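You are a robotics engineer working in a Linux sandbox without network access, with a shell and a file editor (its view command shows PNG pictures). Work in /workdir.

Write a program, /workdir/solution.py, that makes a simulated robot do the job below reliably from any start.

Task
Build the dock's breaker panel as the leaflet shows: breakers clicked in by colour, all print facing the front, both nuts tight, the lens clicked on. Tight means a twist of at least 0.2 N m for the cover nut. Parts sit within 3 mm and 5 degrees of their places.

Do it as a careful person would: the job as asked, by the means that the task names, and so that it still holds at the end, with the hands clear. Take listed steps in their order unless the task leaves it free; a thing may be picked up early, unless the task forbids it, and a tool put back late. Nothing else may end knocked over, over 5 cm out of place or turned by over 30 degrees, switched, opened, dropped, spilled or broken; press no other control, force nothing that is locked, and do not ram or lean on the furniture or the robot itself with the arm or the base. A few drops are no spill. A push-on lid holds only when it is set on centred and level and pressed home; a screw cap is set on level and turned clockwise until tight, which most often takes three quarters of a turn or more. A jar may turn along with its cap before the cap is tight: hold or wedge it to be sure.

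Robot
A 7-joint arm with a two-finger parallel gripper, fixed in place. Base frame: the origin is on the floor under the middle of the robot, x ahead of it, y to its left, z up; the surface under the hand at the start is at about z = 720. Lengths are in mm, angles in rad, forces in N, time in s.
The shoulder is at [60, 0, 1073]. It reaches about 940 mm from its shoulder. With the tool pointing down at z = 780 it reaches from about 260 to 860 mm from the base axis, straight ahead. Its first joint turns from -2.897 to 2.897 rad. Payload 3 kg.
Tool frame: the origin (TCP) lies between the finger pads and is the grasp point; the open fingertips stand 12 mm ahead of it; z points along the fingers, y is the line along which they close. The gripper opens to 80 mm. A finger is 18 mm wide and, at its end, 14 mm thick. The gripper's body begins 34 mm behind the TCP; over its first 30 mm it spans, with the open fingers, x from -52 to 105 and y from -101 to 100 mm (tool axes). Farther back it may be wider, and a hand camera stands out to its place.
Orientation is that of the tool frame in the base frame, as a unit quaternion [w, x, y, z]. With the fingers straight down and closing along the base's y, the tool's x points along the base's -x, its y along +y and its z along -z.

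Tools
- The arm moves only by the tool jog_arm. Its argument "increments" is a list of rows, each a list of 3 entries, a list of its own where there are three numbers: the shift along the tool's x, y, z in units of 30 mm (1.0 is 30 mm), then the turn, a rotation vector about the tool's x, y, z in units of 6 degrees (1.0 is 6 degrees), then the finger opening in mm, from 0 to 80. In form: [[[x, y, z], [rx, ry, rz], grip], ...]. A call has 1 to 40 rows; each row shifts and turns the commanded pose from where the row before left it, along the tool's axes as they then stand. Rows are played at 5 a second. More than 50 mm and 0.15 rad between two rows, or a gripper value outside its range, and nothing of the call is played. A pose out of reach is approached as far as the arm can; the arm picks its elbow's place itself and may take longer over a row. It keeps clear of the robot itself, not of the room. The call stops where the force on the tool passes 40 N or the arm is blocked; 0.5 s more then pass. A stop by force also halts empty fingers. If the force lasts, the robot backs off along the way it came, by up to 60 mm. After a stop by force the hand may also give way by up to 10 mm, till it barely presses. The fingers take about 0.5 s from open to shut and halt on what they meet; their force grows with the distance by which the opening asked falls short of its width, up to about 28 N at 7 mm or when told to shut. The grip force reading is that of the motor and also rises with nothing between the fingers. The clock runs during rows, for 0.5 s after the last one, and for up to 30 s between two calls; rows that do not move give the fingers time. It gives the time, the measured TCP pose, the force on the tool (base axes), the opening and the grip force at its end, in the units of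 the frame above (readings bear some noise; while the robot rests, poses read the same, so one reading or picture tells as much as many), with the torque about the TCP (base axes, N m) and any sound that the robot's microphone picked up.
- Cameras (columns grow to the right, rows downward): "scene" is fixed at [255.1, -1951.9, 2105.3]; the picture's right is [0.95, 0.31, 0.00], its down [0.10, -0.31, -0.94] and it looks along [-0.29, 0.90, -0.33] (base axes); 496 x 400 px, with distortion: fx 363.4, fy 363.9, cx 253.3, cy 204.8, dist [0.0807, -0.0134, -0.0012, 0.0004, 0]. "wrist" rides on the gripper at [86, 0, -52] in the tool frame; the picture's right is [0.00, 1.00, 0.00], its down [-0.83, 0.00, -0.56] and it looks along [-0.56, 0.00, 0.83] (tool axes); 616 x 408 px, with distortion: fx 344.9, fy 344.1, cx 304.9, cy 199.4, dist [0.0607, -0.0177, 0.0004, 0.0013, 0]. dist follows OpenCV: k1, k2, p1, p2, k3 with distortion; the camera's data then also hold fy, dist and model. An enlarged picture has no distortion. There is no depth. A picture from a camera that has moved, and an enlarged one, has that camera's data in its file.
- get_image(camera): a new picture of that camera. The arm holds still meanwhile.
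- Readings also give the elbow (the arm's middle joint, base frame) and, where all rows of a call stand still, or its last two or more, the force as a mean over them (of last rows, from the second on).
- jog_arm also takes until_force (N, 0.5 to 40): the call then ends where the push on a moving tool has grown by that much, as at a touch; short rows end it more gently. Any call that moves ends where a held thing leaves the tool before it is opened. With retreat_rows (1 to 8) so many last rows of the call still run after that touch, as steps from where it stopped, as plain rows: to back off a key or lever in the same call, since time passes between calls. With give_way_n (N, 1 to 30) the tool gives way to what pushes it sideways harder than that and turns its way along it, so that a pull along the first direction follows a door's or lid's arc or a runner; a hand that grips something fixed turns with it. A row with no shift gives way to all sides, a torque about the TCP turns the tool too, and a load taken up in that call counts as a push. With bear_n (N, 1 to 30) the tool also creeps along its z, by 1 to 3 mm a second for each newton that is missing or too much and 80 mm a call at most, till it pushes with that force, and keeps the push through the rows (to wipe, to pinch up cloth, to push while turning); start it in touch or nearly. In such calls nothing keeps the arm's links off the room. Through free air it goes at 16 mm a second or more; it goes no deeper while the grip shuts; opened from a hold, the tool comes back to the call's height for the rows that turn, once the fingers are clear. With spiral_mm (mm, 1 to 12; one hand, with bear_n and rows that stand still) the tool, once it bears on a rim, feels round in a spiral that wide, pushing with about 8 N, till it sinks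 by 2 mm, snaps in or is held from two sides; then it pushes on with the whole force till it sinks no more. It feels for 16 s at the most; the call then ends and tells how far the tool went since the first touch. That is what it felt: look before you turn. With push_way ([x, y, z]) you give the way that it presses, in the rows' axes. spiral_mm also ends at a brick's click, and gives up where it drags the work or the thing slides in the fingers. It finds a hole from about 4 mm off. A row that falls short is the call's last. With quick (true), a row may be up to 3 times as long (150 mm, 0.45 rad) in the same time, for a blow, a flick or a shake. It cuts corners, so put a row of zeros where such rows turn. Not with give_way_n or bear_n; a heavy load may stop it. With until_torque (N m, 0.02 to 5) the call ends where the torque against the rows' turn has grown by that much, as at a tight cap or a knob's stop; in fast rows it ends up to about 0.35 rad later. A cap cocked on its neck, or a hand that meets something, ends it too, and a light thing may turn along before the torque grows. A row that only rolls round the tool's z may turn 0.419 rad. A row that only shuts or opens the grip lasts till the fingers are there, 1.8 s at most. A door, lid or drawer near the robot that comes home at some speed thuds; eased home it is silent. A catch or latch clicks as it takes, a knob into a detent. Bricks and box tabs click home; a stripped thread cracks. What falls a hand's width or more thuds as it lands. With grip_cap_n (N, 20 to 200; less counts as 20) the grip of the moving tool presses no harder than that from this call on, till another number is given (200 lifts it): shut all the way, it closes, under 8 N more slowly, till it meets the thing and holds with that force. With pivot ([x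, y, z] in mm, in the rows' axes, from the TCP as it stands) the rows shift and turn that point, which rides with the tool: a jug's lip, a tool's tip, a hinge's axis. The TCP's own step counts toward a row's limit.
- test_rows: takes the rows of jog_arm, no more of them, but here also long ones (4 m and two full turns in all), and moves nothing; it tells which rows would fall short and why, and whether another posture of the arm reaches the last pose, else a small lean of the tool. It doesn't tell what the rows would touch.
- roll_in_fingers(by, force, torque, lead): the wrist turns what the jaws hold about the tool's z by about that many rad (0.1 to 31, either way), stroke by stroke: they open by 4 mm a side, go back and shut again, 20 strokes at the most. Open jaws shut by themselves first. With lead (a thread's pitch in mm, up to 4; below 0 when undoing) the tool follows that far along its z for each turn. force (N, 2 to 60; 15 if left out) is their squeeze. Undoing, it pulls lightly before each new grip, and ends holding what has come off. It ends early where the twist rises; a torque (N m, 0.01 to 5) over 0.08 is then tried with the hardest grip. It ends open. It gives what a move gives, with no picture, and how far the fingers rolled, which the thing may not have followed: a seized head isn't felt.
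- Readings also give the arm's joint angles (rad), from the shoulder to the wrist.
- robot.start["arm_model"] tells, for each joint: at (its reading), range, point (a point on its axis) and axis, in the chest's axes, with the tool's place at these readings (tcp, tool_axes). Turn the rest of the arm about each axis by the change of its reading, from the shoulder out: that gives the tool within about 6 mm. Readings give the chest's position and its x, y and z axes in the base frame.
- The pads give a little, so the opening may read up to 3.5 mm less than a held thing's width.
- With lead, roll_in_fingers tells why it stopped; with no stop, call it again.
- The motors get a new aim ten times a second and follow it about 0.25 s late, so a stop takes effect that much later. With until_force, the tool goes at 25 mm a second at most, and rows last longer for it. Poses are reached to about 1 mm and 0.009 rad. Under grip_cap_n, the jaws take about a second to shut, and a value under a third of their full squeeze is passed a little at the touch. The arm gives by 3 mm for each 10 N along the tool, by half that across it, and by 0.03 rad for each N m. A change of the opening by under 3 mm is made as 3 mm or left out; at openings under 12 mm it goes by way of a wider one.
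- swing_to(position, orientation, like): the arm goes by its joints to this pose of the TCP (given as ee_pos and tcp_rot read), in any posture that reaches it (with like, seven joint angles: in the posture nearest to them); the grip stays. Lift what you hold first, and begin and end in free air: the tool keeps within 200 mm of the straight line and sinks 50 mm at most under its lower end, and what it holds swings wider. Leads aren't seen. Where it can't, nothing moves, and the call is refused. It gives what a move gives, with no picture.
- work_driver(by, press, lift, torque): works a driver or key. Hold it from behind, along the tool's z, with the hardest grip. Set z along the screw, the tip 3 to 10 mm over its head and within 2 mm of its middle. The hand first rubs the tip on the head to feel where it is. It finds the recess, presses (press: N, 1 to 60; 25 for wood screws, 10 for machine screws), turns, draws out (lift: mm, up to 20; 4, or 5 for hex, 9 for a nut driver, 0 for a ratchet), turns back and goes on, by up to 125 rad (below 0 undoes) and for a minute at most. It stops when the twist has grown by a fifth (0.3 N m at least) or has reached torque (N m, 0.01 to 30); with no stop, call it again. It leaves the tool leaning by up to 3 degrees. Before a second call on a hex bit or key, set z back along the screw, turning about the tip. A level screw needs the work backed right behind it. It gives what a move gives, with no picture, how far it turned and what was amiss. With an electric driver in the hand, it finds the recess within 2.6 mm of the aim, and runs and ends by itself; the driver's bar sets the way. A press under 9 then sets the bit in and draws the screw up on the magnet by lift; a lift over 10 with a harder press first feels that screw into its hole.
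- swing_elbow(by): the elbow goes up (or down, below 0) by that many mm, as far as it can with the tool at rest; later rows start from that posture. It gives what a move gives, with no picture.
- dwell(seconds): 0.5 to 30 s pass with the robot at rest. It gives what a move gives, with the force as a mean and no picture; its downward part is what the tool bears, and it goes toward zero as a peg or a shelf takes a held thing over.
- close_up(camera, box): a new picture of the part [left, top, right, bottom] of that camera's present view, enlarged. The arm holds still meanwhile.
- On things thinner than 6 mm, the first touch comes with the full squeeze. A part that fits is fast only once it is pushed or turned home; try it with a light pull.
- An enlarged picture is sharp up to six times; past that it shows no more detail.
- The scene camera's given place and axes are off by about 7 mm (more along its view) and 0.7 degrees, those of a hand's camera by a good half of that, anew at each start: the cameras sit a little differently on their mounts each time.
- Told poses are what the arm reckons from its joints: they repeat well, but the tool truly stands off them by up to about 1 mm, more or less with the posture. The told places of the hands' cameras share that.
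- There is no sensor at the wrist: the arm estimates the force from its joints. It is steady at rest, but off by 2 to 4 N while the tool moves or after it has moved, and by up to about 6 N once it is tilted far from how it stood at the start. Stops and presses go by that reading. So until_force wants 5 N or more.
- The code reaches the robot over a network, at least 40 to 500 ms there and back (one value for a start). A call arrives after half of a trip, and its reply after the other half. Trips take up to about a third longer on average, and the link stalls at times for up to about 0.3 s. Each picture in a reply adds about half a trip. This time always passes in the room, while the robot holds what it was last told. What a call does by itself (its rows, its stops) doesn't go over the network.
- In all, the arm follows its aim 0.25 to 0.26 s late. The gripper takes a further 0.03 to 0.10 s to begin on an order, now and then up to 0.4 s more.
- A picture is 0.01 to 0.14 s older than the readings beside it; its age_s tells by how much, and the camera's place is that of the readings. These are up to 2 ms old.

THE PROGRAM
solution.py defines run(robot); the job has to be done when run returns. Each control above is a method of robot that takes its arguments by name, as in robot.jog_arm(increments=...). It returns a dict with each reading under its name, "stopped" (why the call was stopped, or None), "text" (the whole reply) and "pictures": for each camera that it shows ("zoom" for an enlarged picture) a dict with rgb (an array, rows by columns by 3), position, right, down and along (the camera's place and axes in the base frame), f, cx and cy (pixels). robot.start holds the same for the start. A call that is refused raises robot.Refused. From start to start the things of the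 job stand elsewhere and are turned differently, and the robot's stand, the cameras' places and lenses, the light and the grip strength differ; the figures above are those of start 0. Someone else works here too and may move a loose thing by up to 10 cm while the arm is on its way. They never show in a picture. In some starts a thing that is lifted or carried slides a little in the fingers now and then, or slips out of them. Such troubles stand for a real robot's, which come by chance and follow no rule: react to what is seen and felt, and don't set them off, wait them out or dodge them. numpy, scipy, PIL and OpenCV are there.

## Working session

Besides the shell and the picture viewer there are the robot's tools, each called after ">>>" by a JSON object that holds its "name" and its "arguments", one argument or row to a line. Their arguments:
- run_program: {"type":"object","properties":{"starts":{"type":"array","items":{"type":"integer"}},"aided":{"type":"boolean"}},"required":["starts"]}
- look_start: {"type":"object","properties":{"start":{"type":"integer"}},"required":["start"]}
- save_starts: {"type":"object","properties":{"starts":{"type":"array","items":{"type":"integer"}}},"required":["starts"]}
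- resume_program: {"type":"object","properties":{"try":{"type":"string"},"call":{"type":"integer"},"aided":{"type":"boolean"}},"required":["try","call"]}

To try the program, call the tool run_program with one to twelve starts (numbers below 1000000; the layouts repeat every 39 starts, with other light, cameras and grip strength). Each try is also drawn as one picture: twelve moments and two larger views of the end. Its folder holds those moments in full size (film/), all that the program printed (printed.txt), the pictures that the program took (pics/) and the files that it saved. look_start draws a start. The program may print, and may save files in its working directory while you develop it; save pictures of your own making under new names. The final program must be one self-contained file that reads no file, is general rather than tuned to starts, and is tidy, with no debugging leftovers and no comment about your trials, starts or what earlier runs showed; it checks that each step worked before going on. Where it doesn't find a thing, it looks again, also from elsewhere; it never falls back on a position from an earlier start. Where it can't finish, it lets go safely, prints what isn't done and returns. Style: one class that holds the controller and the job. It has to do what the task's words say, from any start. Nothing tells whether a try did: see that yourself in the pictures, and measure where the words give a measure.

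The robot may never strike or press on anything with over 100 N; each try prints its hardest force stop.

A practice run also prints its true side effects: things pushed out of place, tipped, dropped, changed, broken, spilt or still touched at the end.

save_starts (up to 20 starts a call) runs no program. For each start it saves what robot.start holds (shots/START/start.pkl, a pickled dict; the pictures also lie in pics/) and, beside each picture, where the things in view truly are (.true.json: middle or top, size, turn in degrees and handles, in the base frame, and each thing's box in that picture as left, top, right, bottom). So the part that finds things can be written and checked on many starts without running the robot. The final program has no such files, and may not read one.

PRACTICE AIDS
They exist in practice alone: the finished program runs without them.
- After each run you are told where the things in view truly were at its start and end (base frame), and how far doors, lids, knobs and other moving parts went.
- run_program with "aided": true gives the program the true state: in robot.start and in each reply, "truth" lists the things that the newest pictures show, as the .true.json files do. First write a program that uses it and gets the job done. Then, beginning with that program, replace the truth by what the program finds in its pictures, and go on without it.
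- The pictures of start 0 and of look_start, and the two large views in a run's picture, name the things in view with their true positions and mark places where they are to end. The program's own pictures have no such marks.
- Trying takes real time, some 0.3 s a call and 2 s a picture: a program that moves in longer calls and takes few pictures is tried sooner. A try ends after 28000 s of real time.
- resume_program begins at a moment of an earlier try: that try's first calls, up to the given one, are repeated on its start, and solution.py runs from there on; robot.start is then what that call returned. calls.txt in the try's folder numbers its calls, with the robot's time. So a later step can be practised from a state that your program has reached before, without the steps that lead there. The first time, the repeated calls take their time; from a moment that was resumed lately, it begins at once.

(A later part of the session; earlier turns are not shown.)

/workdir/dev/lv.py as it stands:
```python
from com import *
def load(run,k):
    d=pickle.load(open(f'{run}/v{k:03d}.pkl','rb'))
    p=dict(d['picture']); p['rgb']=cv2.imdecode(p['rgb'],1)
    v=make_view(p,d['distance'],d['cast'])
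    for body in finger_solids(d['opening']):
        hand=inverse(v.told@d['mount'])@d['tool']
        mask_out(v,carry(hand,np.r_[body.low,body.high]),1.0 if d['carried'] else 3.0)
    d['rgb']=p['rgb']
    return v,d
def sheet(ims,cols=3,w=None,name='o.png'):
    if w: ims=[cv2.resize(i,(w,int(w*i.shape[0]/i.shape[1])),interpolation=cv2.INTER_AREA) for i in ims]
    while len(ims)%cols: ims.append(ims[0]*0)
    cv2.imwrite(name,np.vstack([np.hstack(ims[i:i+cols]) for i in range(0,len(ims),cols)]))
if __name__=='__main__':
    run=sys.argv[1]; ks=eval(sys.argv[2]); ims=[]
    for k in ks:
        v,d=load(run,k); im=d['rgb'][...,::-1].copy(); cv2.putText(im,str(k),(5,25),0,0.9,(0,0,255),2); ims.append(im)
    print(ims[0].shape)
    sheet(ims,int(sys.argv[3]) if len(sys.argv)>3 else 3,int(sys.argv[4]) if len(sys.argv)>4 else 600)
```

```bash
cd /workdir/dev; cat src/d_arm.py src/e_plan.py
```

```text
# -------------------------------------------------------------------- arm

Arm = namedtuple('Arm', 'at limits points axes tool')


def make_arm(start):
    model, chest = start['arm_model'], pose(start['chest position'], np.array(start['chest axes']).T)
    tool = pose(model['tcp'], Rotation.from_matrix(np.array(model['tool_axes']).T).as_matrix())
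    return Arm(np.array(model['at']), np.array(model['range']), carry(chest, np.array(model['point'])),
               unit(np.array(model['axis']) @ chest[:3, :3].T), chest @ tool)


def links(arm, joints):
    """For each row of joint angles: the tool's pose, and each joint's point and axis."""
    frames, points, axes = np.tile(np.eye(4), (len(joints), 1, 1)), [], []
    for angles, point, axis in zip((joints - arm.at).T, arm.points, arm.axes):
        points.append(carry(frames, point[None])[:, 0])
        axes.append(frames[:, :3, :3] @ axis)
        turns = Rotation.from_rotvec(np.outer(angles, axis)).as_matrix()
        frames = frames @ pose(point - turns @ point, turns)
    return frames @ arm.tool, np.stack(points, 1), np.stack(axes, 1)


def postures(arm, tools):
    """Elbow-up joint angles for tool poses, and how far each is from a limit (rad; -1 out of reach)."""
    wrists = tools[:, :3, 3] - 210 * tools[:, :3, 2] - arm.points[0]
    middle, free = np.degrees(arm.limits[6].mean()), [0, 1, 3, 4, 5, 6]
    joints = np.tile([0, 0.3, 0, 1.9, 0, 1, 0], (len(tools), 1))
    joints[:, 0] = np.arctan2(wrists[:, 1], wrists[:, 0])
    joints[:, 6] = joints[:, 0] - np.arctan2(-tools[:, 0, 1], tools[:, 1, 1])
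    for _ in range(20):
        now, points, axes = links(arm, joints)
        twist = Rotation.from_matrix(tools[:, :3, :3] @ np.swapaxes(now[:, :3, :3], 1, 2))
        miss = np.c_[tools[:, :3, 3] - now[:, :3, 3], 300 * twist.as_rotvec()]
        slopes = np.concatenate([np.cross(axes, now[:, None, :3, 3] - points), 300 * axes], 2)[:, free]
        step = np.linalg.solve(slopes @ np.swapaxes(slopes, 1, 2) + 200 * np.eye(6),
                               slopes @ miss[..., None])[..., 0]
        joints[:, free] += step / np.maximum(1, np.abs(step).max(1, keepdims=True) / 0.4)
    joints[:, 6] = np.radians(wrap(np.degrees(joints[:, 6]), middle))
    room = np.c_[joints - arm.limits[:, 0], arm.limits[:, 1] - joints, joints[:, [3, 5]] - (0.55, 0.1)]
    return joints, np.where(np.linalg.norm(miss, axis=1) < 1, room.min(1), -1)


def rows_between(start, end, opening, stride=30.0, degrees=7.5):
    """Rows for jog_arm that lead the tool straight from one pose to another."""
    twist = Rotation.from_matrix(start[:3, :3].T @ end[:3, :3]).as_rotvec(degrees=True)
    way = start[:3, :3].T @ (end[:3, 3] - start[:3, 3])
    count = int(np.ceil(max(np.linalg.norm(way) / stride, np.linalg.norm(twist) / degrees, 1)))
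    turned = Rotation.from_rotvec(np.outer(np.arange(count) / count, twist), degrees=True)
    return [[list(step / count / 30), list(twist / count / 6), float(opening)]
            for step in turned.inv().apply(way).reshape(-1, 3)]


# --------------------------------------------------------------- planning

REACH = np.array([640, 480])
SPOTS = [(x, y) for y in (-175, -200) for x in range(-400, 401, 80)]

# A map holds the height of whatever stands at each millimetre of the board's frame, in layers
# that leave ever more room round things.
Map = namedtuple('Map', 'frame layers')
MARGINS = SNUG, FAIR, ROOMY, WIDE = 0, 2, 5, 15


def make_map(board, things):
    """The map of the table, the board, the leaflet behind it and things (shape, pose) on them."""
    x, y = np.meshgrid(*(np.arange(-far, far + 1, dtype=np.float32) for far in REACH))
    heights = np.float32(TABLE_Z + (x < 70) * np.clip(1.5 * (y - LEAFLET_Y), 0, 280) + 150 * (np.abs(x) > 540))
    for form, frame in [(BOARD, board), *things]:
        local = shift(z=BOARD_Z) @ inverse(board) @ frame
        for body in form.solids:
            corners = carry(local, np.r_[body.low, body.high])
            cells = np.int32(np.round(corners[:, :2] + REACH))
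            low, high = np.clip([cells.min(0), cells.max(0) + 1], 0, 2 * REACH)
            window, top = np.s_[low[1]:high[1], low[0]:high[0]], corners[:, 2].max()
            for a, b, c, d in (body.planes * (1, 1, 1, -1)) @ inverse(local):
                if 0.3 < c < 0.9999:
                    top = np.minimum(top, -(a * x[window] + b * y[window] + d) / c)
            if (high > low).all():
                inside = cv2.fillConvexPoly(np.zeros_like(x[window]), cv2.convexHull(np.int32(cells - low)), 1)
                heights[window] = np.maximum(heights[window], inside * top)
    return Map(board, {margin: cv2.dilate(heights, np.ones((2 * margin + 1,) * 2, np.uint8))
                       for margin in MARGINS})


def height_at(chart, points, margin=SNUG):
    local = inverse(chart.frame)
    return lookup(chart.layers[margin], points[..., :2] @ local[:2, :2].T + local[:2, 3] + REACH)


def outline_points(solids, spacing):
    form = shape(solids, spacing)
    return np.float32(np.r_[form.edges, form.spots, form.corners])


FINGER_POINTS = outline_points(finger_solids(0.01), 3.5)
HAND_POINTS = outline_points(hand_solids(), 7)


def hand_points(opening):
    spread = np.outer(np.sign(FINGER_POINTS[:, 1]), (0, opening / 2, 0))
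    return np.float32(np.r_[FINGER_POINTS + spread, HAND_POINTS])


def headroom(chart, frames, points, margin):
    """For each pose: how far the points that ride with it stay above the map."""
    placed = carry(np.float32(frames), np.float32(points))
    return (placed[..., 2] - height_at(chart, placed, margin)).min(-1, initial=1e3)


def hand_costs(chart, tools, openings):
    """What speaks against the open hand at each of these poses; infinite where it doesn't fit."""
    costs = np.where((tools[:, 2, 2] < -0.5) & (np.abs(tools[:, 2, 1]) < 0.4), tilt_of(tools) / 15, np.inf)
    for opening in np.unique(openings):
        some, points = np.isfinite(costs) & (openings == opening), hand_points(opening)
        fair, roomy = (headroom(chart, tools[some], points, margin) for margin in (FAIR, ROOMY))
        costs[some] += np.where(fair > 1.5, 0.5 * np.maximum(3 - fair, 0) + 1.0 * (roomy < 1.5), np.inf)
    return costs


def grasp_costs(chart, arm, tools, openings):
    costs = hand_costs(chart, tools, openings)
    some = np.isfinite(costs)
    costs[some] += reach_costs(arm, tools[some]) + reach_costs(arm, shift(z=100) @ tools[some])
    return costs


def reach_costs(arm, tools):
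    if not len(tools):
        return np.zeros(0)
    room = postures(arm, tools)[1]
    return np.where(room > 0.08, 5 * np.maximum(0.3 - room, 0), np.inf)


def seat_costs(chart, arm, tools, widths):
    """What speaks against the shut hand at each of these poses in the case."""
    room = np.array([headroom(chart, tool, hand_points(width), SNUG) for tool, width in zip(tools, widths)])
    costs = tilt_of(tools) / 10 + reach_costs(arm, tools) + reach_costs(arm, shift(z=80) @ tools)
    return np.where(room > 0.5, costs, np.inf)


# A move takes a part to a goal. Its kind is 'seat' (into the case), 'rest' (onto a spot of the
# table) or, for a part that none of its grasps reaches, 'fish' or 'drag'.
Move = namedtuple('Move', 'pick hold opening width goal kind')
# A load is a part in the fingers: its pose in the tool's frame, and the pose it was taken from.
Load = namedtuple('Load', 'name held width origin')


def plan(arm, board, things, case, part, frame, whims=0.0, tight=False):
    """The next move that brings a part nearer to its seat with one of its grasps, or None.

    whims shuffle the ranking of the grasps; tight lets the fingers pass close by things.
    """
    chart, bare = make_map(board, [*things, (part.shape, frame)]), make_map(board, things)
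    grasps = part.grasps._replace(openings=part.grasps.openings - 6 * tight)
    if tight:
        chart.layers[FAIR] = chart.layers[SNUG]
    costs = grasps.costs + whims + grasp_costs(chart, arm, frame @ grasps.picks, grasps.openings)
    moves = []
    usable = np.flatnonzero(np.isfinite(costs) & grasps.seating)
    for seat in seats_of(part, case) if len(usable) else []:
        totals = costs[usable] + seat_costs(bare, arm, seat @ grasps.holds[usable], grasps.widths[usable])
        best = usable[totals.argmin()]
        moves.append((totals.min(), Move(*(field[best] for field in grasps[:4]), seat, 'seat')))
    total, move = min(moves, key=lambda item: item[0], default=(np.inf, None))
    if np.isfinite(total):
        return move
    here = carry(inverse(board), middle_of(part.shape, frame)[None])[0, :2]
    on_spot = np.linalg.norm(np.array(SPOTS) - here, axis=1).min() < 6
    for turns in range(turns_to_stand(part, frame) if on_spot else 3):
        rests = [rest @ flip for rest, count in part.rests if count == turns
                 for flip in (np.eye(4), turn('z', 180))[:1 + (turns == 1)]]
        for move in set_downs(arm, bare, part, frame, rests, grasps._replace(costs=costs))[:8]:
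            if plan(arm, board, things, case, part, move.goal):
                return move
    return None


def table_spots(board):
    return np.array([board @ shift(*spot, TABLE_Z - BOARD_Z) @ turn('z', yaw)
                     for spot in SPOTS for yaw in range(0, 360, 30)])


def set_downs(arm, chart, part, frame, rests, grasps):
    """Moves that put a part on a free spot of the table in one of the given ways, the best first."""
    spots = table_spots(chart.frame)
    spot_costs = 3 * np.minimum(*(reach_costs(arm, spots @ shift(z=30) @ FINGERS_DOWN @ turn('z', flip))
                                  for flip in (0, 180)))
    spot_costs += distances(spots, frame) / 1000
    usable, found = np.flatnonzero(np.isfinite(grasps.costs)), []
    for rest in rests:
        goals = spots @ resting(part.shape, rest)
        free = headroom(chart, goals, part.shape.edges, WIDE) > -1
        alone = chart.frame @ shift(0, -320, TABLE_Z - BOARD_Z) @ resting(part.shape, rest)
        costs = grasps.costs[usable] + hand_costs(make_map(chart.frame, [(part.shape, alone)]),
                                                  alone @ grasps.holds[usable], grasps.openings[usable])
        for k in np.argsort(costs)[:min(6, np.isfinite(costs).sum())]:
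            pick, hold, opening, width = (field[usable[k]] for field in grasps[:4])
            totals = costs[k] + spot_costs[free] + grasp_costs(chart, arm, goals[free] @ hold,
                                                               np.full(free.sum(), opening))
            found += [(total, Move(pick, hold, opening, width, goal, 'rest'))
                      for total, goal in zip(totals, goals[free]) if np.isfinite(total)]
    moves = []
    for _, move in sorted(found, key=lambda item: item[0]):
        if all(gap_between(move.goal, other.goal)[1] > 10 for other in moves):
            moves.append(move)
    return moves


def random_hands(part, frame, random):
    """Tool poses at random spots of a part, pointing roughly down."""
    turns = Rotation.from_euler('ZYX', random.normal(0, (400, 15, 6), (4000, 3)), degrees=True)
    places = random.choice(carry(frame, part.shape.spots), len(turns))
    return pose(places + np.outer(random.random(len(turns)), 10 * UP), turns.as_matrix()) @ FINGERS_DOWN


def plan_fishing(arm, board, things, part, frame, random):
    """A move that pinches a part anyhow, where the fingers find room, and lays it on a free spot."""
    chart, bare = make_map(board, [*things, (part.shape, frame)]), make_map(board, things)
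    chart.layers[FAIR] = chart.layers[SNUG]
    local = inverse(random_hands(part, frame, random)) @ frame
    x, y, z = np.moveaxis(carry(local, part.shape.spots), 2, 0)
    between, facing = (np.abs(x) < 9) & (z < 12), local[:, 1, :3] @ part.shape.normals.T
    ends, square = {}, 1.0
    for side in (-1, 1):
        ends[side] = np.where(between, side * y, -99).max(1)
        touched = between & (np.abs(z - 1) < 9) & (side * y > ends[side][:, None] - 2)
        square = np.minimum(square, (side * facing * touched).sum(1) / (touched.sum(1) + 1))
    picks = inverse(local) @ pose(np.outer(ends[1] - ends[-1], (0, 0.5, 0)))
    openings = 2 * np.ceil((ends[1] + ends[-1]) / 2) + 4
    costs = np.linalg.norm(picks[:, :3, 3] - middle_of(part.shape, UPRIGHT), axis=1) / 15 - 15 * square
    usable = np.flatnonzero((square > 0.5) & (openings <= 80))
    costs = costs[usable] + grasp_costs(chart, arm, frame @ picks[usable], openings[usable])
    if not np.isfinite(costs).any():
        return None
    pick, opening = picks[usable[costs.argmin()]], openings[usable[costs.argmin()]]
    points = np.r_[part.shape.edges, carry(pick, hand_points(opening))]
    goals = table_spots(board) @ resting(part.shape, pose(axes=frame[:3, :3]))
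    goals = shift(z=TABLE_Z - carry(goals[0], points)[:, 2].min()) @ goals
    costs = reach_costs(arm, goals @ pick) + distances(goals, frame) / 300 + random.random(len(goals))
    costs[headroom(bare, goals, points, WIDE) < -1] = np.inf
    return Move(pick, pick, opening, 12, goals[costs.argmin()], 'fish') if costs.min() < np.inf else None


def plan_drag(arm, board, things, part, frame, random):
    """A move in which the shut fingers bear on a part and drag it a little toward more room."""
    chart, bare = make_map(board, [*things, (part.shape, frame)]), make_map(board, things)
    tools, points = random_hands(part, frame, random), hand_points(0)
    tools[:, 2, 3] -= headroom(chart, tools, points, SNUG)
    ways = pose(25 * unit(random.normal(size=(len(tools), 3)) * (1, 1, 0)))
    costs = tilt_of(tools) / 30 + distances(tools, pose(middle_of(part.shape, frame))) / 30
    for share, margin, weight in ((0, SNUG, 0), (0.3, SNUG, 30), (0.6, SNUG, 20), (1, WIDE, 10)):
        step = pose(share * ways[:, :3, 3])
        spots = carry(step @ frame, part.shape.spots[::5])
        costs += weight * (height_at(bare, spots, margin) > spots[..., 2] + 2).mean(1)
        costs[headroom(bare, step @ tools, points, FAIR) < 3] = np.inf
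    best = np.argsort(costs)[:200]
    costs = costs[best] + reach_costs(arm, tools[best]) + reach_costs(arm, shift(z=100) @ tools[best])
    pick, goal = inverse(frame) @ tools[best[costs.argmin()]], ways[best[costs.argmin()]] @ frame
    return Move(pick, pick, 0, 0, goal, 'drag') if costs.min() < np.inf else None
```

```bash
cd /workdir/dev; cat src/f_job.py
```

```text
# ---------------------------------------------------------------- the job

HOVER = 80.0
TIGHT = 0.2
SURVEY = [(-290, 0), (-150, -90), (-150, 90), (70, -40), (280, -20)]


def expect(condition, mishap):
    if not condition:
        raise InterruptedError(mishap)


class PanelBuilder:
    """Drives the robot and builds the panel.

    A mishap that can be mended raises InterruptedError, and the part's step is
    begun anew from what is then known. A step that can't be done raises RuntimeError.
    """

    def __init__(self, robot):
        self.robot, self.arm, self.parts = robot, make_arm(robot.start), make_parts()
        self.to_do = [name for name in self.parts if name != 'case']
        self.board = None
        self.places = {}  # the poses of the case and of the loose parts
        self.doubts = {}  # the things that have to be looked for, each with its likeliest pose
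        self.load = None  # what the fingers hold
        self.mount, self.cast = np.eye(4), np.array([0.05, -0.06, 0])
        self.asked, self.snapped, self.random = 80.0, False, np.random.default_rng(0)
        self.read(robot.start)

    # ---- moving

    def read(self, reply):
        """Takes in the readings, notices a slip, and tells why the call was stopped."""
        self.reply, self.opening = reply, reply['opening']
        self.tool = pose(reply['ee_pos'], Rotation.from_quat(np.roll(reply['tcp_rot'], -1)).as_matrix())
        self.snapped |= 'snap' in str(reply.get('heard'))
        if self.load and self.opening < self.load.width - 5:
            self.doubts[self.load.name], self.load = self.tool @ self.load.held, None
            self.asked = max(self.opening, 12.0)
            raise InterruptedError('it slipped out of the fingers')
        return reply.get('stopped')

    def move(self, target, stride=25, **options):
        rows = rows_between(self.tool, target, self.asked, stride)
        return self.read(self.robot.jog_arm(increments=rows, **options))

    def feel(self, target, force=8, stride=5):
        """Moves slowly to a pose and tells whether it got there; a touch ends the move."""
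        for _ in range(4):
            before = self.tool
            self.move(target, stride, until_force=force)
            if gap_between(self.tool, target)[0] < 2:
                return True
            if gap_between(self.tool, before)[0] < 2:
                break
        return False

    def rise(self):
        if self.tool[2, 3] < BOARD_Z + HOVER + 20:
            above = self.tool
            self.move(shift(z=18) @ above, 6)
            self.move(shift(z=HOVER) @ above)

    def stand(self, rows, **options):
        still = [[0, 0, 0], [0, 0, 0], self.asked]
        return self.read(self.robot.jog_arm(increments=[still] * rows, **options))

    def press(self, force, rows, **options):
        """Pushes straight down."""
        return self.stand(rows, bear_n=force, push_way=list(-self.tool[2, :3]), **options)

    def grip(self, opening):
        self.asked = float(opening)
        self.stand(1)

    def swing(self, target, joints):
        orientation = np.roll(Rotation.from_matrix(target[:3, :3]).as_quat(), 1)
        self.read(self.robot.swing_to(position=list(target[:3, 3]), orientation=list(orientation),
                                      like=list(joints)))
        expect(gap_between(self.tool, target)[0] < 20, 'the arm was held up')

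    def travel(self, target):
        """Goes to a pose in free air: up as far as the map demands, across by the joints, and down."""
        points = hand_points(max(self.opening, self.asked))
        if self.load:
            points = np.r_[points, carry(self.load.held, self.parts[self.load.name].shape.edges)]
        chart = self.board is not None and make_map(self.board, self.things())
        for level in range(810, 1050, 15):
            ends = np.array([shift(z=max(0, level - end[2, 3])) @ end for end in (self.tool, target)])
            first, last = postures(self.arm, ends)[0]
            way = np.linspace(first, last, 31)
            if not chart or headroom(chart, links(self.arm, way)[0], points, WIDE).min() > 20:
                break
        if level > self.tool[2, 3] + 1:
            self.move(ends[0])
        try:
            self.swing(ends[1], last)
        except self.robot.Refused:
            for joints in way[6::6]:
                self.swing(links(self.arm, joints[None])[0][0], joints)
        if level > target[2, 3] + 1:
            self.move(target)

    # ---- looking

    def things(self, *apart_from):
        """The shapes and poses of all that is known to stand on the table."""
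        return [(self.parts[name].shape, frame) for name, frame in self.places.items()
                if name not in apart_from]

    def look(self, distance):
        rows, columns = self.robot.start['pictures']['wrist']['rgb'].shape[:2]
        picture = self.robot.close_up(camera='wrist', box=[0, 0, columns, rows])['pictures']['zoom']
        view = make_view(picture, distance, self.cast)
        hand = inverse(view.told @ self.mount) @ self.tool
        for body in finger_solids(self.opening):
            mask_out(view, carry(hand, np.r_[body.low, body.high]), 1.0 if self.load else 3.0)
        return view

    def look_at(self, point, distance, elevation, heading):
        """A view of a point from as near to that way as the arm can hold the camera."""
        bearing = np.degrees(np.arctan2(point[1], point[0]))
        ways = sorted(((around, up) for around in range(-120, 240, 15) for up in range(50, 105, 5)),
                      key=lambda way: abs(wrap(way[0] - heading)) / 30 + abs(way[1] - elevation) / 4)
        tools = np.array([shift(*point) @ turn('z', bearing + around) @ turn('y', up - 55.8) @ FINGERS_DOWN
                          @ pose(axes=CAMERA[:3, :3]) @ shift(z=-distance) @ inverse(CAMERA)
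                          for around, up in ways])
        usable = postures(self.arm, tools)[1] > 0.2
        if self.board is not None:
            usable &= headroom(make_map(self.board, self.things()), tools, hand_points(80), WIDE) > 30
        if self.asked < 80:
            self.grip(80)
        if usable.any():
            self.travel(tools[usable.argmax()])
        return self.look(distance)

    def survey(self, elevation=90, heading=150):
        return [self.look_at((self.board @ shift(*at))[:3, 3], 370, elevation, heading) for at in SURVEY]

    def find_case(self):
        """Looks round for the case, then calibrates the camera on it. Gives views of the board."""
        part = self.parts['case']
        for bearing in (15, 50, -20, 85, -55, 15):
            middle = turn('z', bearing) @ shift(640, 0, BOARD_Z)
            view = self.look_at(middle[:3, 3], 520, 75, 0)
            score, case = locate([view], self.mount, part, grid(middle, -350, 350, -500, 500, 5))
            if score < FAINT:
                continue
            self.board = self.places['case'] = case
            self.cast = colour_cast([view], self.mount, part.shape, case)
            views = [self.look_at(case[:3, 3], *way)
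                     for way in ((240, 56, 0), (260, 85, 90), (230, 70, 180), (240, 56, -90))]
            views += self.survey()
            finds = [locate([view], self.mount, part, grid(case, -40, 40, -85, -25, 4)) for view in views]
            good = [k for k, (score, _) in enumerate(finds) if score > FOUND]
            if len(good) > 3:
                self.board, self.mount = calibrate([views[k] for k in good], part.shape,
                                                   [finds[k][1] for k in good])
                self.places['case'] = self.board
                return views[4:]
        raise RuntimeError('the case is not to be seen')

    def ground(self, name, near=None, radius=0, anyhow=False):
        """Points of the bare table and board, or of things on them too, where a thing may lie."""
        points = grid(self.board, -500, 500, -260, LEAFLET_Y - 6, 3)
        if near is not None:
            away = points - middle_of(self.parts[name].shape, near)
            points = points[np.hypot(away[:, 0], away[:, 1]) < radius]
        points[:, 2] = height_at(make_map(self.board, self.things(name)), points)
        if not anyhow:
            points = points[points[:, 2] == height_at(make_map(self.board, []), points)]
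            if name == 'cover':
                points[:, 2] = BOARD_Z + BATTEN
        return points

    def spot(self, name, views, least, hint=None, radius=0, anyhow=False):
        """Looks for a thing in some views, and notes where it is if it shows."""
        part, others = self.parts[name], self.things(name)
        score, frame = locate(views, self.mount, part, self.ground(name, hint, radius, anyhow), others,
                              make_map(self.board, others), hint, anyhow)
        if score > least:
            self.places[name] = frame if hint is None else nearest_twin(part, frame, hint)
            self.doubts.pop(name, None)
        return score > least

    def review(self, views):
        """Puts those things in doubt that should show in the views where they were, but don't."""
        for name, frame in self.places.items():
            form, others = self.parts[name].shape, self.things(name)
            open_views = [view for view in views
                          if in_sight(view, self.mount, form, frame, form.spots, others).mean() > 0.25]
            if open_views:
                near, _ = fit(open_views, self.mount, form, frame, (2, 2, 1, 0.2, 0.2, 2), (2, 1.2, 0.8), others)
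                if agreement(open_views, self.mount, form, near, others) < GONE:
                    self.doubts.setdefault(name, frame)

    def inspect(self, name, hint, least):
        """Looks for a thing round a pose from close by: as it would rest, then as it may have tumbled."""
        form = self.parts[name].shape
        point, distance = np.r_[middle_of(form, hint)[:2], BOARD_Z + 10], 190 + 0.6 * np.ptp(form.corners[:, 0])
        views = [self.look_at(point, distance, *way) for way in ((85, 150), (62, 60))]
        found = self.spot(name, views, SURE, hint, 170)
        if not found:
            views += [self.look_at(point, distance + 40, *way) for way in ((62, -30), (70, 240))]
            found = self.spot(name, views, least, hint, 150, anyhow=True)
        self.review(views)
        return found

    def search(self, name):
        """Looks for a thing round its likeliest pose, then wherever views of the whole table suggest."""
        part = self.parts[name]
        if self.doubts[name] is not None and self.inspect(name, self.doubts[name], SURE):
            return
        if name != 'case':
            self.places.pop(name, None)
        for way, least in (((90, 150), SURE), ((70, 30), 0.9 * SURE), ((70, -90), 0.8 * SURE)):
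            views, decoys = self.survey(*way), []
            self.review(views)
            for anyhow in (False, False, True, True):
                score, frame = locate(views, self.mount, part, self.ground(name, anyhow=anyhow),
                                      self.things(name) + decoys, make_map(self.board, self.things(name)),
                                      anyhow=anyhow)
                if score > FAINT:
                    if self.inspect(name, frame, least):
                        return
                    decoys.append((part.shape, frame))
        del self.doubts[name]

    def clear_doubts(self, name):
        """Looks for all things in doubt. The part in turn has to be found."""
        if name not in self.places:
            self.doubts.setdefault(name, None)
        for _ in range(2 * len(self.parts)):
            if self.doubts:
                self.search(next(iter(self.doubts)))
        if name not in self.places:
            raise RuntimeError(f'the {name} is not to be seen')

    def track_case(self, view):
        """Refines the case's pose and tells whether the view bears it out."""
        form, others = self.parts['case'].shape, self.things('case')
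        if self.load:
            others.append((self.parts[self.load.name].shape, self.tool @ self.load.held))
        case, _ = fit([view], self.mount, form, self.places['case'], (3, 3, 0.4, 0.05, 0.05, 1),
                      (3, 2, 1.2, 0.8, 0.5), others)
        seen = agreement([view], self.mount, form, case, others) > FOUND
        if seen:
            self.places['case'] = case
        else:
            self.doubts['case'] = self.places['case']
        return seen

    def track_load(self, view):
        """Refines the held part's pose in the hand and tells whether the view bears it out."""
        score, held = locate_held(view, self.mount, self.parts[self.load.name], self.tool, self.load.held,
                                  self.things())
        if score > FOUND:
            self.load = self.load._replace(held=held)
        return score > FOUND

    # ---- picking and placing

    def next_move(self, name, mishaps):
        """The best move with a part; after mishaps, other grasps get their turn."""
        part, frame, scene = self.parts[name], self.places[name], (self.arm, self.board, self.things(name))
        whims = 0.5 * mishaps * self.random.random(len(part.grasps.costs))
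        move = (plan(*scene, self.places['case'], part, frame, whims)
                or plan(*scene, self.places['case'], part, frame, whims, tight=True)
                or plan_fishing(*scene, part, frame, self.random)
                or plan_drag(*scene, part, frame, self.random))
        if not move:
            self.doubts[name] = frame
            raise InterruptedError('the fingers cannot get at it')
        return move

    def reach_for(self, name, move):
        """Brings the fingers to just over a part, after a last look. Gives their pose at the part."""
        expected, self.asked = self.places[name], float(move.opening)
        self.travel(shift(z=HOVER) @ expected @ move.pick)
        self.stand(1)
        view, self.doubts[name] = self.look(160), expected
        self.spot(name, [view], FOUND, expected, 70 if name == 'cover' else 30)
        self.review([view])
        target = self.places[name] @ move.pick
        far, turned = gap_between(target, expected @ move.pick)
        room = headroom(make_map(self.board, self.things(name)), target, hand_points(move.opening), SNUG)
        expect(not self.doubts and far < 10 and turned < 16 and room > 0.5, 'things are not where they were')
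        self.doubts[name] = self.places[name]
        self.move(shift(z=40) @ target)
        expect(self.feel(shift(z=10) @ target), 'the fingers met something')
        return target

    def pick(self, name, move):
        expect(self.feel(self.reach_for(name, move)), 'the fingers met something')
        self.grip(0)
        if not -4 < self.opening - move.width < (80 if move.kind == 'fish' else 2.5):
            self.grip(move.opening)
            raise InterruptedError('the fingers missed it')
        del self.doubts[name]
        self.load = Load(name, inverse(move.hold), move.width, self.places.pop(name))
        self.rise()

    def drag(self, name, move):
        way = move.goal[:3, 3] - self.places[name][:3, 3]
        self.move(shift(z=-3) @ self.reach_for(name, move), 2, until_force=6)
        self.move(shift(*way) @ self.tool, 2, bear_n=8, push_way=list(-self.tool[2, :3]))
        self.places[name] = self.doubts[name] = move.goal

    def release(self):
        """Opens as far as there is room, and rises."""
        load, self.load = self.load, None
        wide = max(load.width, self.opening) + 11
        roomy = headroom(make_map(self.board, self.things()), self.tool, hand_points(wide), SNUG) > 0
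        self.places[load.name] = self.tool @ load.held
        self.grip(min(wide if roomy else self.opening + 3.5, 80))
        self.rise()

    def set_down(self, goal, sure=True):
        """Sets the held part down; it is looked for again unless it is sure to rest as planned."""
        self.travel(shift(z=45) @ goal @ inverse(self.load.held))
        sure &= self.track_load(self.look(110))
        target, name = goal @ inverse(self.load.held), self.load.name
        if self.feel(shift(z=12) @ target):
            self.move(shift(z=-2) @ target, 2, until_force=6)
        self.release()
        self.places[name] = goal
        if not sure:
            self.doubts[name] = goal

    def height_over(self, seat):
        return (inverse(self.places['case'] @ seat) @ self.tool @ self.load.held)[2, 3]

    def aim(self, seat):
        """The tool's pose with the held part in its seat, by a new picture."""
        view = self.look(120)
        expect(self.track_load(view), 'it has shifted in the fingers')
        expect(self.track_case(view), 'the case is not where it was')
        return self.places['case'] @ seat @ inverse(self.load.held)

    def insert(self, seat):
        """Puts the held part into a seat of the case."""
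        self.travel(shift(z=60) @ self.places['case'] @ seat @ inverse(self.load.held))
        for berth in (1.5, 2.5, 3.5, 4.5):
            if self.approach(seat, berth) and self.enter(seat):
                return
            self.feel(shift(z=25) @ self.tool)
        raise InterruptedError('it does not find its way in')

    def approach(self, seat, berth):
        """Brings the held part to just over its seat, giving its neighbour on the left a berth."""
        entry, target = self.parts[self.load.name].entry, self.aim(seat)
        aside = shift(*berth * self.places['case'][:3, 0]) @ target
        self.move(shift(z=max(self.height_over(seat) - 10, entry + 9)) @ aside, 5)
        return self.feel(shift(z=entry + 9) @ aside) and self.feel(shift(z=entry + 6) @ target)

    def enter(self, seat):
        """Feels for the way in and presses home. Tells whether the part clicked or shows deep enough."""
        part, target = self.parts[self.load.name], self.aim(seat)
        for height in (4, 2):
            self.move(shift(z=part.entry + height) @ target, 1)
        self.move(shift(z=part.stop - 6) @ target, 2, until_force=6)
        if part.fixing == 'click' and not self.snapped:
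            self.press(15, 8)
        caught = not self.snapped and self.height_over(seat) > part.stop + 2.3
        if caught:
            self.press(10, 5, spiral_mm=2.5)
        if part.fixing != 'click':
            self.aim(seat)
            return self.height_over(seat) < part.stop + 2.3
        if caught and not self.snapped:
            upright = self.aim(seat)
            self.move(shift(z=self.height_over(seat)) @ upright, 1)
        for force in (22, 30):
            if not self.snapped and self.height_over(seat) < part.stop + 3:
                self.press(force, 10)
        return self.snapped

    def check(self, name):
        """Sees by a new picture where a part is that has just been let go."""
        part, view = self.parts[name], self.look(150)
        self.track_case(view)
        score, self.places[name] = settle([view], self.mount, part, self.places[name], self.things(name),
                                          make_map(self.board, self.things(name)))
        if score < FAINT:
            self.doubts[name] = self.places[name]

    def sits(self, name, height=0.0):
        """Whether a part is known to be in its seat, or no farther over it than that."""
        part, seat = self.parts[name], self.places['case'] @ self.parts[name].seat
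        off = inverse(seat) @ nearest_twin(part, self.places[name], seat)
        lift = (carry(off, part.shape.corners) - part.shape.corners)[:, 2].max()
        return (name not in self.doubts and np.hypot(*off[:2, 3]) < 3 and lift < height + 2.5
                and gap_between(off, np.eye(4))[1] < 20)

    def tighten(self, name):
        """Runs a nut down its stud till the twist has stopped the fingers twice running."""
        seat = self.places['case'] @ self.parts[name].seat
        tools = seat @ alike(self.parts[name]) @ shift(z=18) @ FINGERS_DOWN
        joints, room = postures(self.arm, tools)
        target = tools[np.argmin(np.abs(joints[:, 6] + 1.5) + 9 * (room < 0.08))]
        self.grip(40)
        self.travel(shift(z=50) @ target)
        self.move(shift(z=20) @ target)
        self.feel(shift(z=6) @ target)
        stops = 0
        for _ in range(9):
            if stops < 2:
                self.feel(target @ turn('z', yaw_of(target) - yaw_of(self.tool)))
                stopped = self.read(self.robot.roll_in_fingers(by=12.5, force=40, torque=1.75 * TIGHT, lead=1))
                stops = stops + 1 if stopped else 0
        self.rise()
        expect(stops == 2, 'it does not get tight')
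        self.places[name] = seat

    def advance(self, name, mishaps):
        """Makes one move with a part; tells whether the part is done with by it."""
        part, self.snapped = self.parts[name], False
        self.rise()
        if self.load:
            self.set_down(self.load.origin, sure=False)
        self.clear_doubts(name)
        if part.fixing == 'click' or not self.sits(name, part.stop):
            move = self.next_move(name, mishaps)
            if move.kind == 'drag':
                self.drag(name, move)
                return False
            self.pick(name, move)
            if move.kind != 'seat':
                self.set_down(move.goal, sure=move.kind == 'rest')
                return False
            self.insert(inverse(self.places['case']) @ move.goal)
            self.release()
            self.check(name)
        if part.fixing == 'thread' and self.sits(name, part.stop):
            self.tighten(name)
            self.check(name)
        if not (self.snapped or self.sits(name)):
            self.doubts[name] = self.places[name]
            raise InterruptedError('it is not in its seat')
        return True

    def install(self, name):
        mishaps = 0
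        for _ in range(30):
            try:
                if self.advance(name, mishaps):
                    self.parts['case'] = with_part(self.parts['case'], self.parts[name])
                    del self.places[name]
                    self.doubts.pop(name, None)
                    return
            except InterruptedError as mishap:
                mishaps += 1
                print(f'Beginning anew with the {name}: {mishap}.')
        raise RuntimeError(f'the {name} does not go in')

    def build(self):
        try:
            views = self.find_case()
            for name in sorted(self.to_do, key=lambda name: (name != 'cover', 'bar' in name)):
                self.spot(name, views, FAINT)
                self.doubts[name] = self.places.get(name)
            while self.to_do:
                self.install(self.to_do[0])
                self.to_do.pop(0)
            print('The panel is built.')
        except (RuntimeError, InterruptedError, self.robot.Refused) as trouble:
            print(f'Stopped: {trouble}. Not done: {", ".join(self.to_do)}.')
        self.leave()

    def leave(self):
        """Puts back what the hand still holds, and takes the hand clear."""
        with suppress(InterruptedError, self.robot.Refused):
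            self.rise()
            if self.load:
                self.set_down(self.load.origin)
            self.move(shift(z=40) @ self.tool)


def run(robot):
    PanelBuilder(robot).build()
```

```bash
cd /workdir/dev; cat log.py drop.py t2.py com.py; for r in 017_start28 018_start68 023_start100; do echo $r; grep "locate case" ../runs/$r/log.txt | head -12; done
```

```text
# ================================================= development only
import pickle as _pk, time as _tm, traceback as _tb
np.set_printoptions(precision=2, suppress=True, linewidth=200)
_L = open('log.txt', 'w'); _S = dict(depth=0, views=0, b=None)
def _log(*a):
    print('  ' * _S['depth'] + ' '.join(map(str, a)), file=_L, flush=True)
def _vec(T): return np.r_[T[:3, 3], Rotation.from_matrix(T[:3, :3]).as_rotvec(degrees=True)]
def _loc(T):
    b = _S['b']
    if T is None: return None
    L = inverse(b.board) @ T if b.board is not None else T
    return '(%.1f %.1f %.1f y%.1f t%.1f)' % (*L[:3, 3], yaw_of(L), np.degrees(np.arccos(np.clip(L[2, 2], -1, 1))))
def _short(x):
    if isinstance(x, Move): return 'Move(w%.0f o%.0f seat=%s goal%s)' % (x.width, x.opening, x.kind, _loc(x.goal))
    if isinstance(x, np.ndarray) and x.shape == (4, 4): return _loc(x)
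    if isinstance(x, (str, bool, int, float, type(None), np.bool_)): return str(x)[:60]
    return ''
def _wrap(name):
    f = getattr(PanelBuilder, name)
    def g(self, *a, **k):
        _S['b'] = self; _log(name, *map(_short, a), 't=%.0f' % self.reply['t'], 'cpu=%.0f' % _tm.process_time()); _S['depth'] += 1
        try: r = f(self, *a, **k)
        except (InterruptedError, RuntimeError) as e: _log('!!!', name, e); raise
        finally: _S['depth'] -= 1
        if r is not None and not isinstance(r, list): _log('  ->', name, _short(r))
        return r
    setattr(PanelBuilder, name, g)
for _n in 'find_case search inspect next_move pick drag release set_down insert approach enter tighten install'.split(): _wrap(_n)
_read = PanelBuilder.read
def _read2(self, reply):
    r = reply.get('stopped'); _S['b'] = self
    try: return _read(self, reply)
    finally:
        if r or reply.get('heard'): _log('!', (r or '').split('; the commanded')[0][:130].replace('the force on the tool changed by as much as was asked', 'touch'), reply.get('heard', ''), _loc(self.tool), 'op', self.opening, reply.get('the tool went since the first touch', ''), reply.get('fingers rolled', ''))
PanelBuilder.read = _read2
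_look = PanelBuilder.look
def _look2(self, distance):
    v = _look(self, distance); _S['views'] += 1; _S['last'] = v
    rgb = _S.pop('pic')
    _pk.dump(dict(picture=dict(rgb, rgb=cv2.imencode('.png', rgb['rgb'])[1]), distance=distance, cast=self.cast, tool=self.tool, opening=self.opening, mount=self.mount, places=dict(self.places), board=self.board,
                  carried=self.load and self.load.name, held=self.load and self.load.held, to_do=list(self.to_do), truth=_S.pop('truth', None)), open('v%03d.pkl' % _S['views'], 'wb'))
    return v
PanelBuilder.look = _look2
_mv = make_view
def make_view(picture, distance, cast):
    _S['pic'] = picture; return _mv(picture, distance, cast)
_locate = locate
def locate(views, mount, part, ground, others=(), chart=None, hint=None, anyhow=False):
    s, T = _locate(views, mount, part, ground, others, chart, hint, anyhow); b = _S['b']
    n = [k for k, p in b.parts.items() if p is part]
    _log('v%d' % _S['views'], 'locate', n[0] + ' ANYHOW' * anyhow, '%.2f' % s, _loc(T), '' if hint is None or T is None else 'moved %.1f %.0f' % gap_between(nearest_twin(part, T, hint), hint)); return s, T
_lh = locate_held
def locate_held(view, mount, part, tool, held, others):
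    s, H = _lh(view, mount, part, tool, held, others); P = shift(z=4)
    _log('v%d' % _S['views'], 'held %.2f' % s, _vec(inverse(P) @ H @ inverse(held) @ P)); return s, H
_tc = PanelBuilder.track_case
def _tc2(self, view):
    r = _tc(self, view); C = self.places['case']
    o = self.things('case') + ([(self.parts[self.load.name].shape, self.tool @ self.load.held)] if self.load else [])
    _log('v%d' % _S['views'], 'case %.2f' % agreement([view], self.mount, self.parts['case'].shape, C, o), _loc(C), r); return r
PanelBuilder.track_case = _tc2
_rv = PanelBuilder.review
def _rv2(self, views):
    d = set(self.doubts); _rv(self, views)
    for n in set(self.doubts) - d: _log('v%d' % _S['views'], '!!! doubt', n, '%.2f' % agreement(views, self.mount, self.parts[n].shape, self.places[n], self.things(n)))
PanelBuilder.review = _rv2
_ho = PanelBuilder.height_over
def _ho2(self, seat):
    h = _ho(self, seat); m = '  over ' + str(_vec(inverse(self.places['case'] @ seat) @ self.tool @ self.load.held))
    if m != _S.get('m') and h < 20: _log(m)
    _S['m'] = m; return h
PanelBuilder.height_over = _ho2
_is = PanelBuilder.check
def _is2(self, name):
    _is(self, name); p = self.parts[name]; S = self.places['case'] @ p.seat; off = inverse(S) @ nearest_twin(p, self.places[name], S)
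    _log('  off seat', _vec(off), 'lift %.1f' % (carry(off, p.shape.corners) - p.shape.corners)[:, 2].max(), '%.2f' % agreement([_S['last']], self.mount, p.shape, self.places[name], self.things(name)))
PanelBuilder.check = _is2
_cal = calibrate
def calibrate(views, form, frames):
    F, m = _cal(views, form, frames); _log('calibrate', len(views), _vec(m), F[:3, 3], yaw_of(F), 'cast', _S['b'].cast); return F, m
def run(robot):
    try: PanelBuilder(robot).build()
    except Exception: _log(_tb.format_exc()); print(_tb.format_exc()[-600:])

# ---- stress harness
_R = dict(rng=None, n={}, moved=False)
_sw = PanelBuilder.swing
def _sw2(self, target, joints):
    if _R['rng'] is None: _R['rng'] = np.random.default_rng(int(self.robot.start['pictures']['wrist']['rgb'].sum()) % 100000)
    r = _R['rng']
    if self.load and _R['n'].get(self.load.name, 0) < 1 and r.random() < _P(self.load.name):
        _R['n'][self.load.name] = 1; f = r.random(); last = np.array(joints); first = np.array(self.reply['joint angles'])
        _sw(self, links(self.arm, (first + f * (last - first))[None])[0][0], first + f * (last - first))
        d = unit(self.tool[:3, :3].T @ ((target[:3, 3] - self.tool[:3, 3]) * (1, 1, 0))) * r.uniform(0, .6)
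        _log('DROP', self.load.name, 'f=%.2f' % f, _loc(self.tool @ self.load.held)); w = min(80, self.load.width + 6)
        self.robot.jog_arm(increments=[[list(d), [0, 0, 0], 0], [list(d), [0, 0, 0], w], [list(d), [0, 0, 0], w], [list(d), [0, 0, 0], w]])
        self.robot.jog_arm(increments=[[[0, 0, 0], [0, 0, 0], w]] * 3)
        self.read(self.robot.jog_arm(increments=[[[0, 0, 0], [0, 0, 0], 0]]))
    return _sw(self, target, joints)
PanelBuilder.swing = _sw2
def _P(name): return 0.35 if 'breaker' in name or 'surge' in name else 0.8
def _tight(self, name): self.snapped = True
PanelBuilder.tighten = _tight
_inst = PanelBuilder.install
def _inst2(self, name):
    r = _R['rng']
    if not _R['moved'] and r.random() < 0.1:
        _R['moved'] = True; C = self.places['case']; a = r.uniform(0, 6.28)
        self.places['case'] = shift(50 * np.cos(a), 50 * np.sin(a)) @ C @ turn('z', r.uniform(-10, 10)); _log('FAKE case moved')
    try: _inst(self, name)
    except RuntimeError as e: print('FAILED', name, e); self.leave()
PanelBuilder.install = _inst2
_nm = PanelBuilder.next_move
def _nm2(self, name, whim):
    if whim > 3.2: raise RuntimeError('too many mishaps')
    return _nm(self, name, whim)
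PanelBuilder.next_move = _nm2
from lv import *
def panel(d):
    c=K['case']
    for n in K:
        if n!='case' and n not in d['to_do']: c=with_part(c,K[n])
    return c
if __name__=='__main__':
  run=sys.argv[1]; ims=[]
  for k in eval(sys.argv[2]):
    v,d=load(run,k); n=d['carried']; C=panel(d); it=[]
    if n:
        s,H=locate_held(v,d['mount'],K[n],d['tool'],d['held'],[(C.shape,d['places']['case'])]); it=[(K[n].shape,d['tool']@H)]
        for f in (edge_matches,paint_matches):
            g,w,x=f(v,d['mount'],*it[0],[(C.shape,d['places']['case'])]); print(k,{(list(PAINTS)[i] if f is paint_matches else int(i)):(round(w[g==i].sum()),round(float(np.average(x[g==i],weights=w[g==i])),2)) for i in np.unique(g)})
    oth=it+[]
    F,_=fit([v],d['mount'],C.shape,d['places']['case'],(3,3,.4,.05,.05,1),(3,2,1.2,.8,.5),oth)
    S=3; im=cv2.resize(d['rgb'][...,::-1],None,fx=S,fy=S,interpolation=cv2.INTER_CUBIC)
    for (form,T),o,col in [((C.shape,F),oth,(0,255,0))]+[(x,(),(255,0,255)) for x in it]:
        m=edges_in_sight(v,d['mount'],form,T,o)
        for x,y in np.int32((pixels(v,carry(inverse(v.told@d['mount'])@T,form.edges[m]))+.5)*S): cv2.circle(im,(int(x),int(y)),2,col,-1)
    ims.append(im[:,450:1400] if len(sys.argv)<4 else im)
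  sheet(ims,2,900)
import pickle,glob,time,sys
exec(compile(''.join(open(f).read() for f in sorted(glob.glob('/workdir/dev/src/*.py'))),'/workdir/solution.py','exec'))
np.set_printoptions(precision=2,suppress=True,linewidth=200)
K=make_parts()
def undist(P):
    if 'dist' in P:
        K=np.array([[P['f'],0,P['cx']],[0,P['fy'],P['cy']],[0,0,1]]); K2=K.copy(); K2[1,1]=P['f']
        P=dict(P,rgb=cv2.undistort(P['rgb'],K,P['dist'],None,K2)); del P['dist']
    return P
def vec(T): return np.r_[T[:3,3],Rotation.from_matrix(T[:3,:3]).as_rotvec(degrees=True)]
def overlay(v,mount,items,scale=1):
    im=np.clip((v.image/16)**2-4,0,255).astype('u1')[...,::-1].copy(); im[v.clear==0]//=2
    im=cv2.resize(im,None,fx=scale,fy=scale,interpolation=cv2.INTER_CUBIC)
    for form,T in items:
        m=edges_in_sight(v,mount,form,T,())
        for x,y in np.int32((pixels(v,carry(inverse(v.told@mount)@T,form.edges[m]))+.5)*scale): im[y,x]=(255,0,255)
    return im
017_start28
  v1 locate case 0.59 (611.9 -38.8 736.9 y-90.1 t0.5) 
  v10 locate case 0.69 (-2.2 -2.1 0.2 y0.1 t0.5) 
  v10 locate case 0.70 (2.8 0.1 1.7 y0.0 t0.5) 
  v10 locate case 0.74 (6.5 5.2 0.9 y0.1 t0.4) 
  v10 locate case 0.72 (-4.7 7.5 0.3 y0.0 t0.6) 
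  v10 locate case 0.70 (5.5 4.2 1.7 y0.1 t0.3) 
  v10 locate case 0.64 (5.9 4.0 1.1 y0.0 t0.2) 
  v10 locate case 0.69 (5.5 2.9 1.0 y0.1 t0.4) 
  v10 locate case 0.69 (4.7 2.6 1.4 y0.1 t0.6) 
  v10 locate case 0.00 None 
018_start68
  v1 locate case 0.53 (534.0 478.0 715.3 y-45.0 t0.4) 
  v10 locate case 0.65 (0.1 4.4 -1.7 y-0.1 t0.5) 
  v10 locate case 0.66 (4.1 -1.2 -1.9 y-0.2 t0.3) 
  v10 locate case 0.71 (1.4 -1.0 -2.7 y-0.1 t0.6) 
  v10 locate case 0.71 (5.3 0.1 -1.6 y-0.1 t0.6) 
  v10 locate case 0.65 (1.9 3.5 -0.1 y-0.2 t0.4) 
  v10 locate case 0.64 (3.1 3.2 -0.4 y-0.1 t0.3) 
  v10 locate case 0.64 (2.9 3.9 0.0 y-0.2 t0.3) 
  v10 locate case 0.66 (4.8 2.8 -1.3 y-0.2 t0.5) 
  v10 locate case 0.00 None 
023_start100
  v1 locate case 0.39 (497.9 433.0 727.8 y-45.2 t1.4) 
  v10 locate case 0.66 (-3.5 9.7 -5.7 y0.1 t0.9) 
  v10 locate case 0.34 (-4.8 7.5 0.1 y0.8 t1.3) 
  v10 locate case 0.34 (-8.8 8.8 -0.3 y0.2 t1.8) 
  v10 locate case 0.37 (-8.1 5.2 0.2 y0.5 t2.5) 
  v10 locate case 0.50 (-14.3 9.9 0.6 y-0.1 t1.9) 
  v10 locate case 0.47 (-10.7 8.3 -0.0 y0.4 t1.6) 
  v10 locate case 0.69 (-8.7 9.7 -6.6 y0.2 t1.7) 
  v10 locate case 0.43 (-5.2 10.1 0.6 y0.3 t1.0) 
  v10 locate case 0.10 (18.5 -87.8 -0.8 y-8.5 t1.4) 
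      v188 locate case 0.47 (-1.0 1.9 0.1 y0.2 t0.1) moved 0.4 0
```

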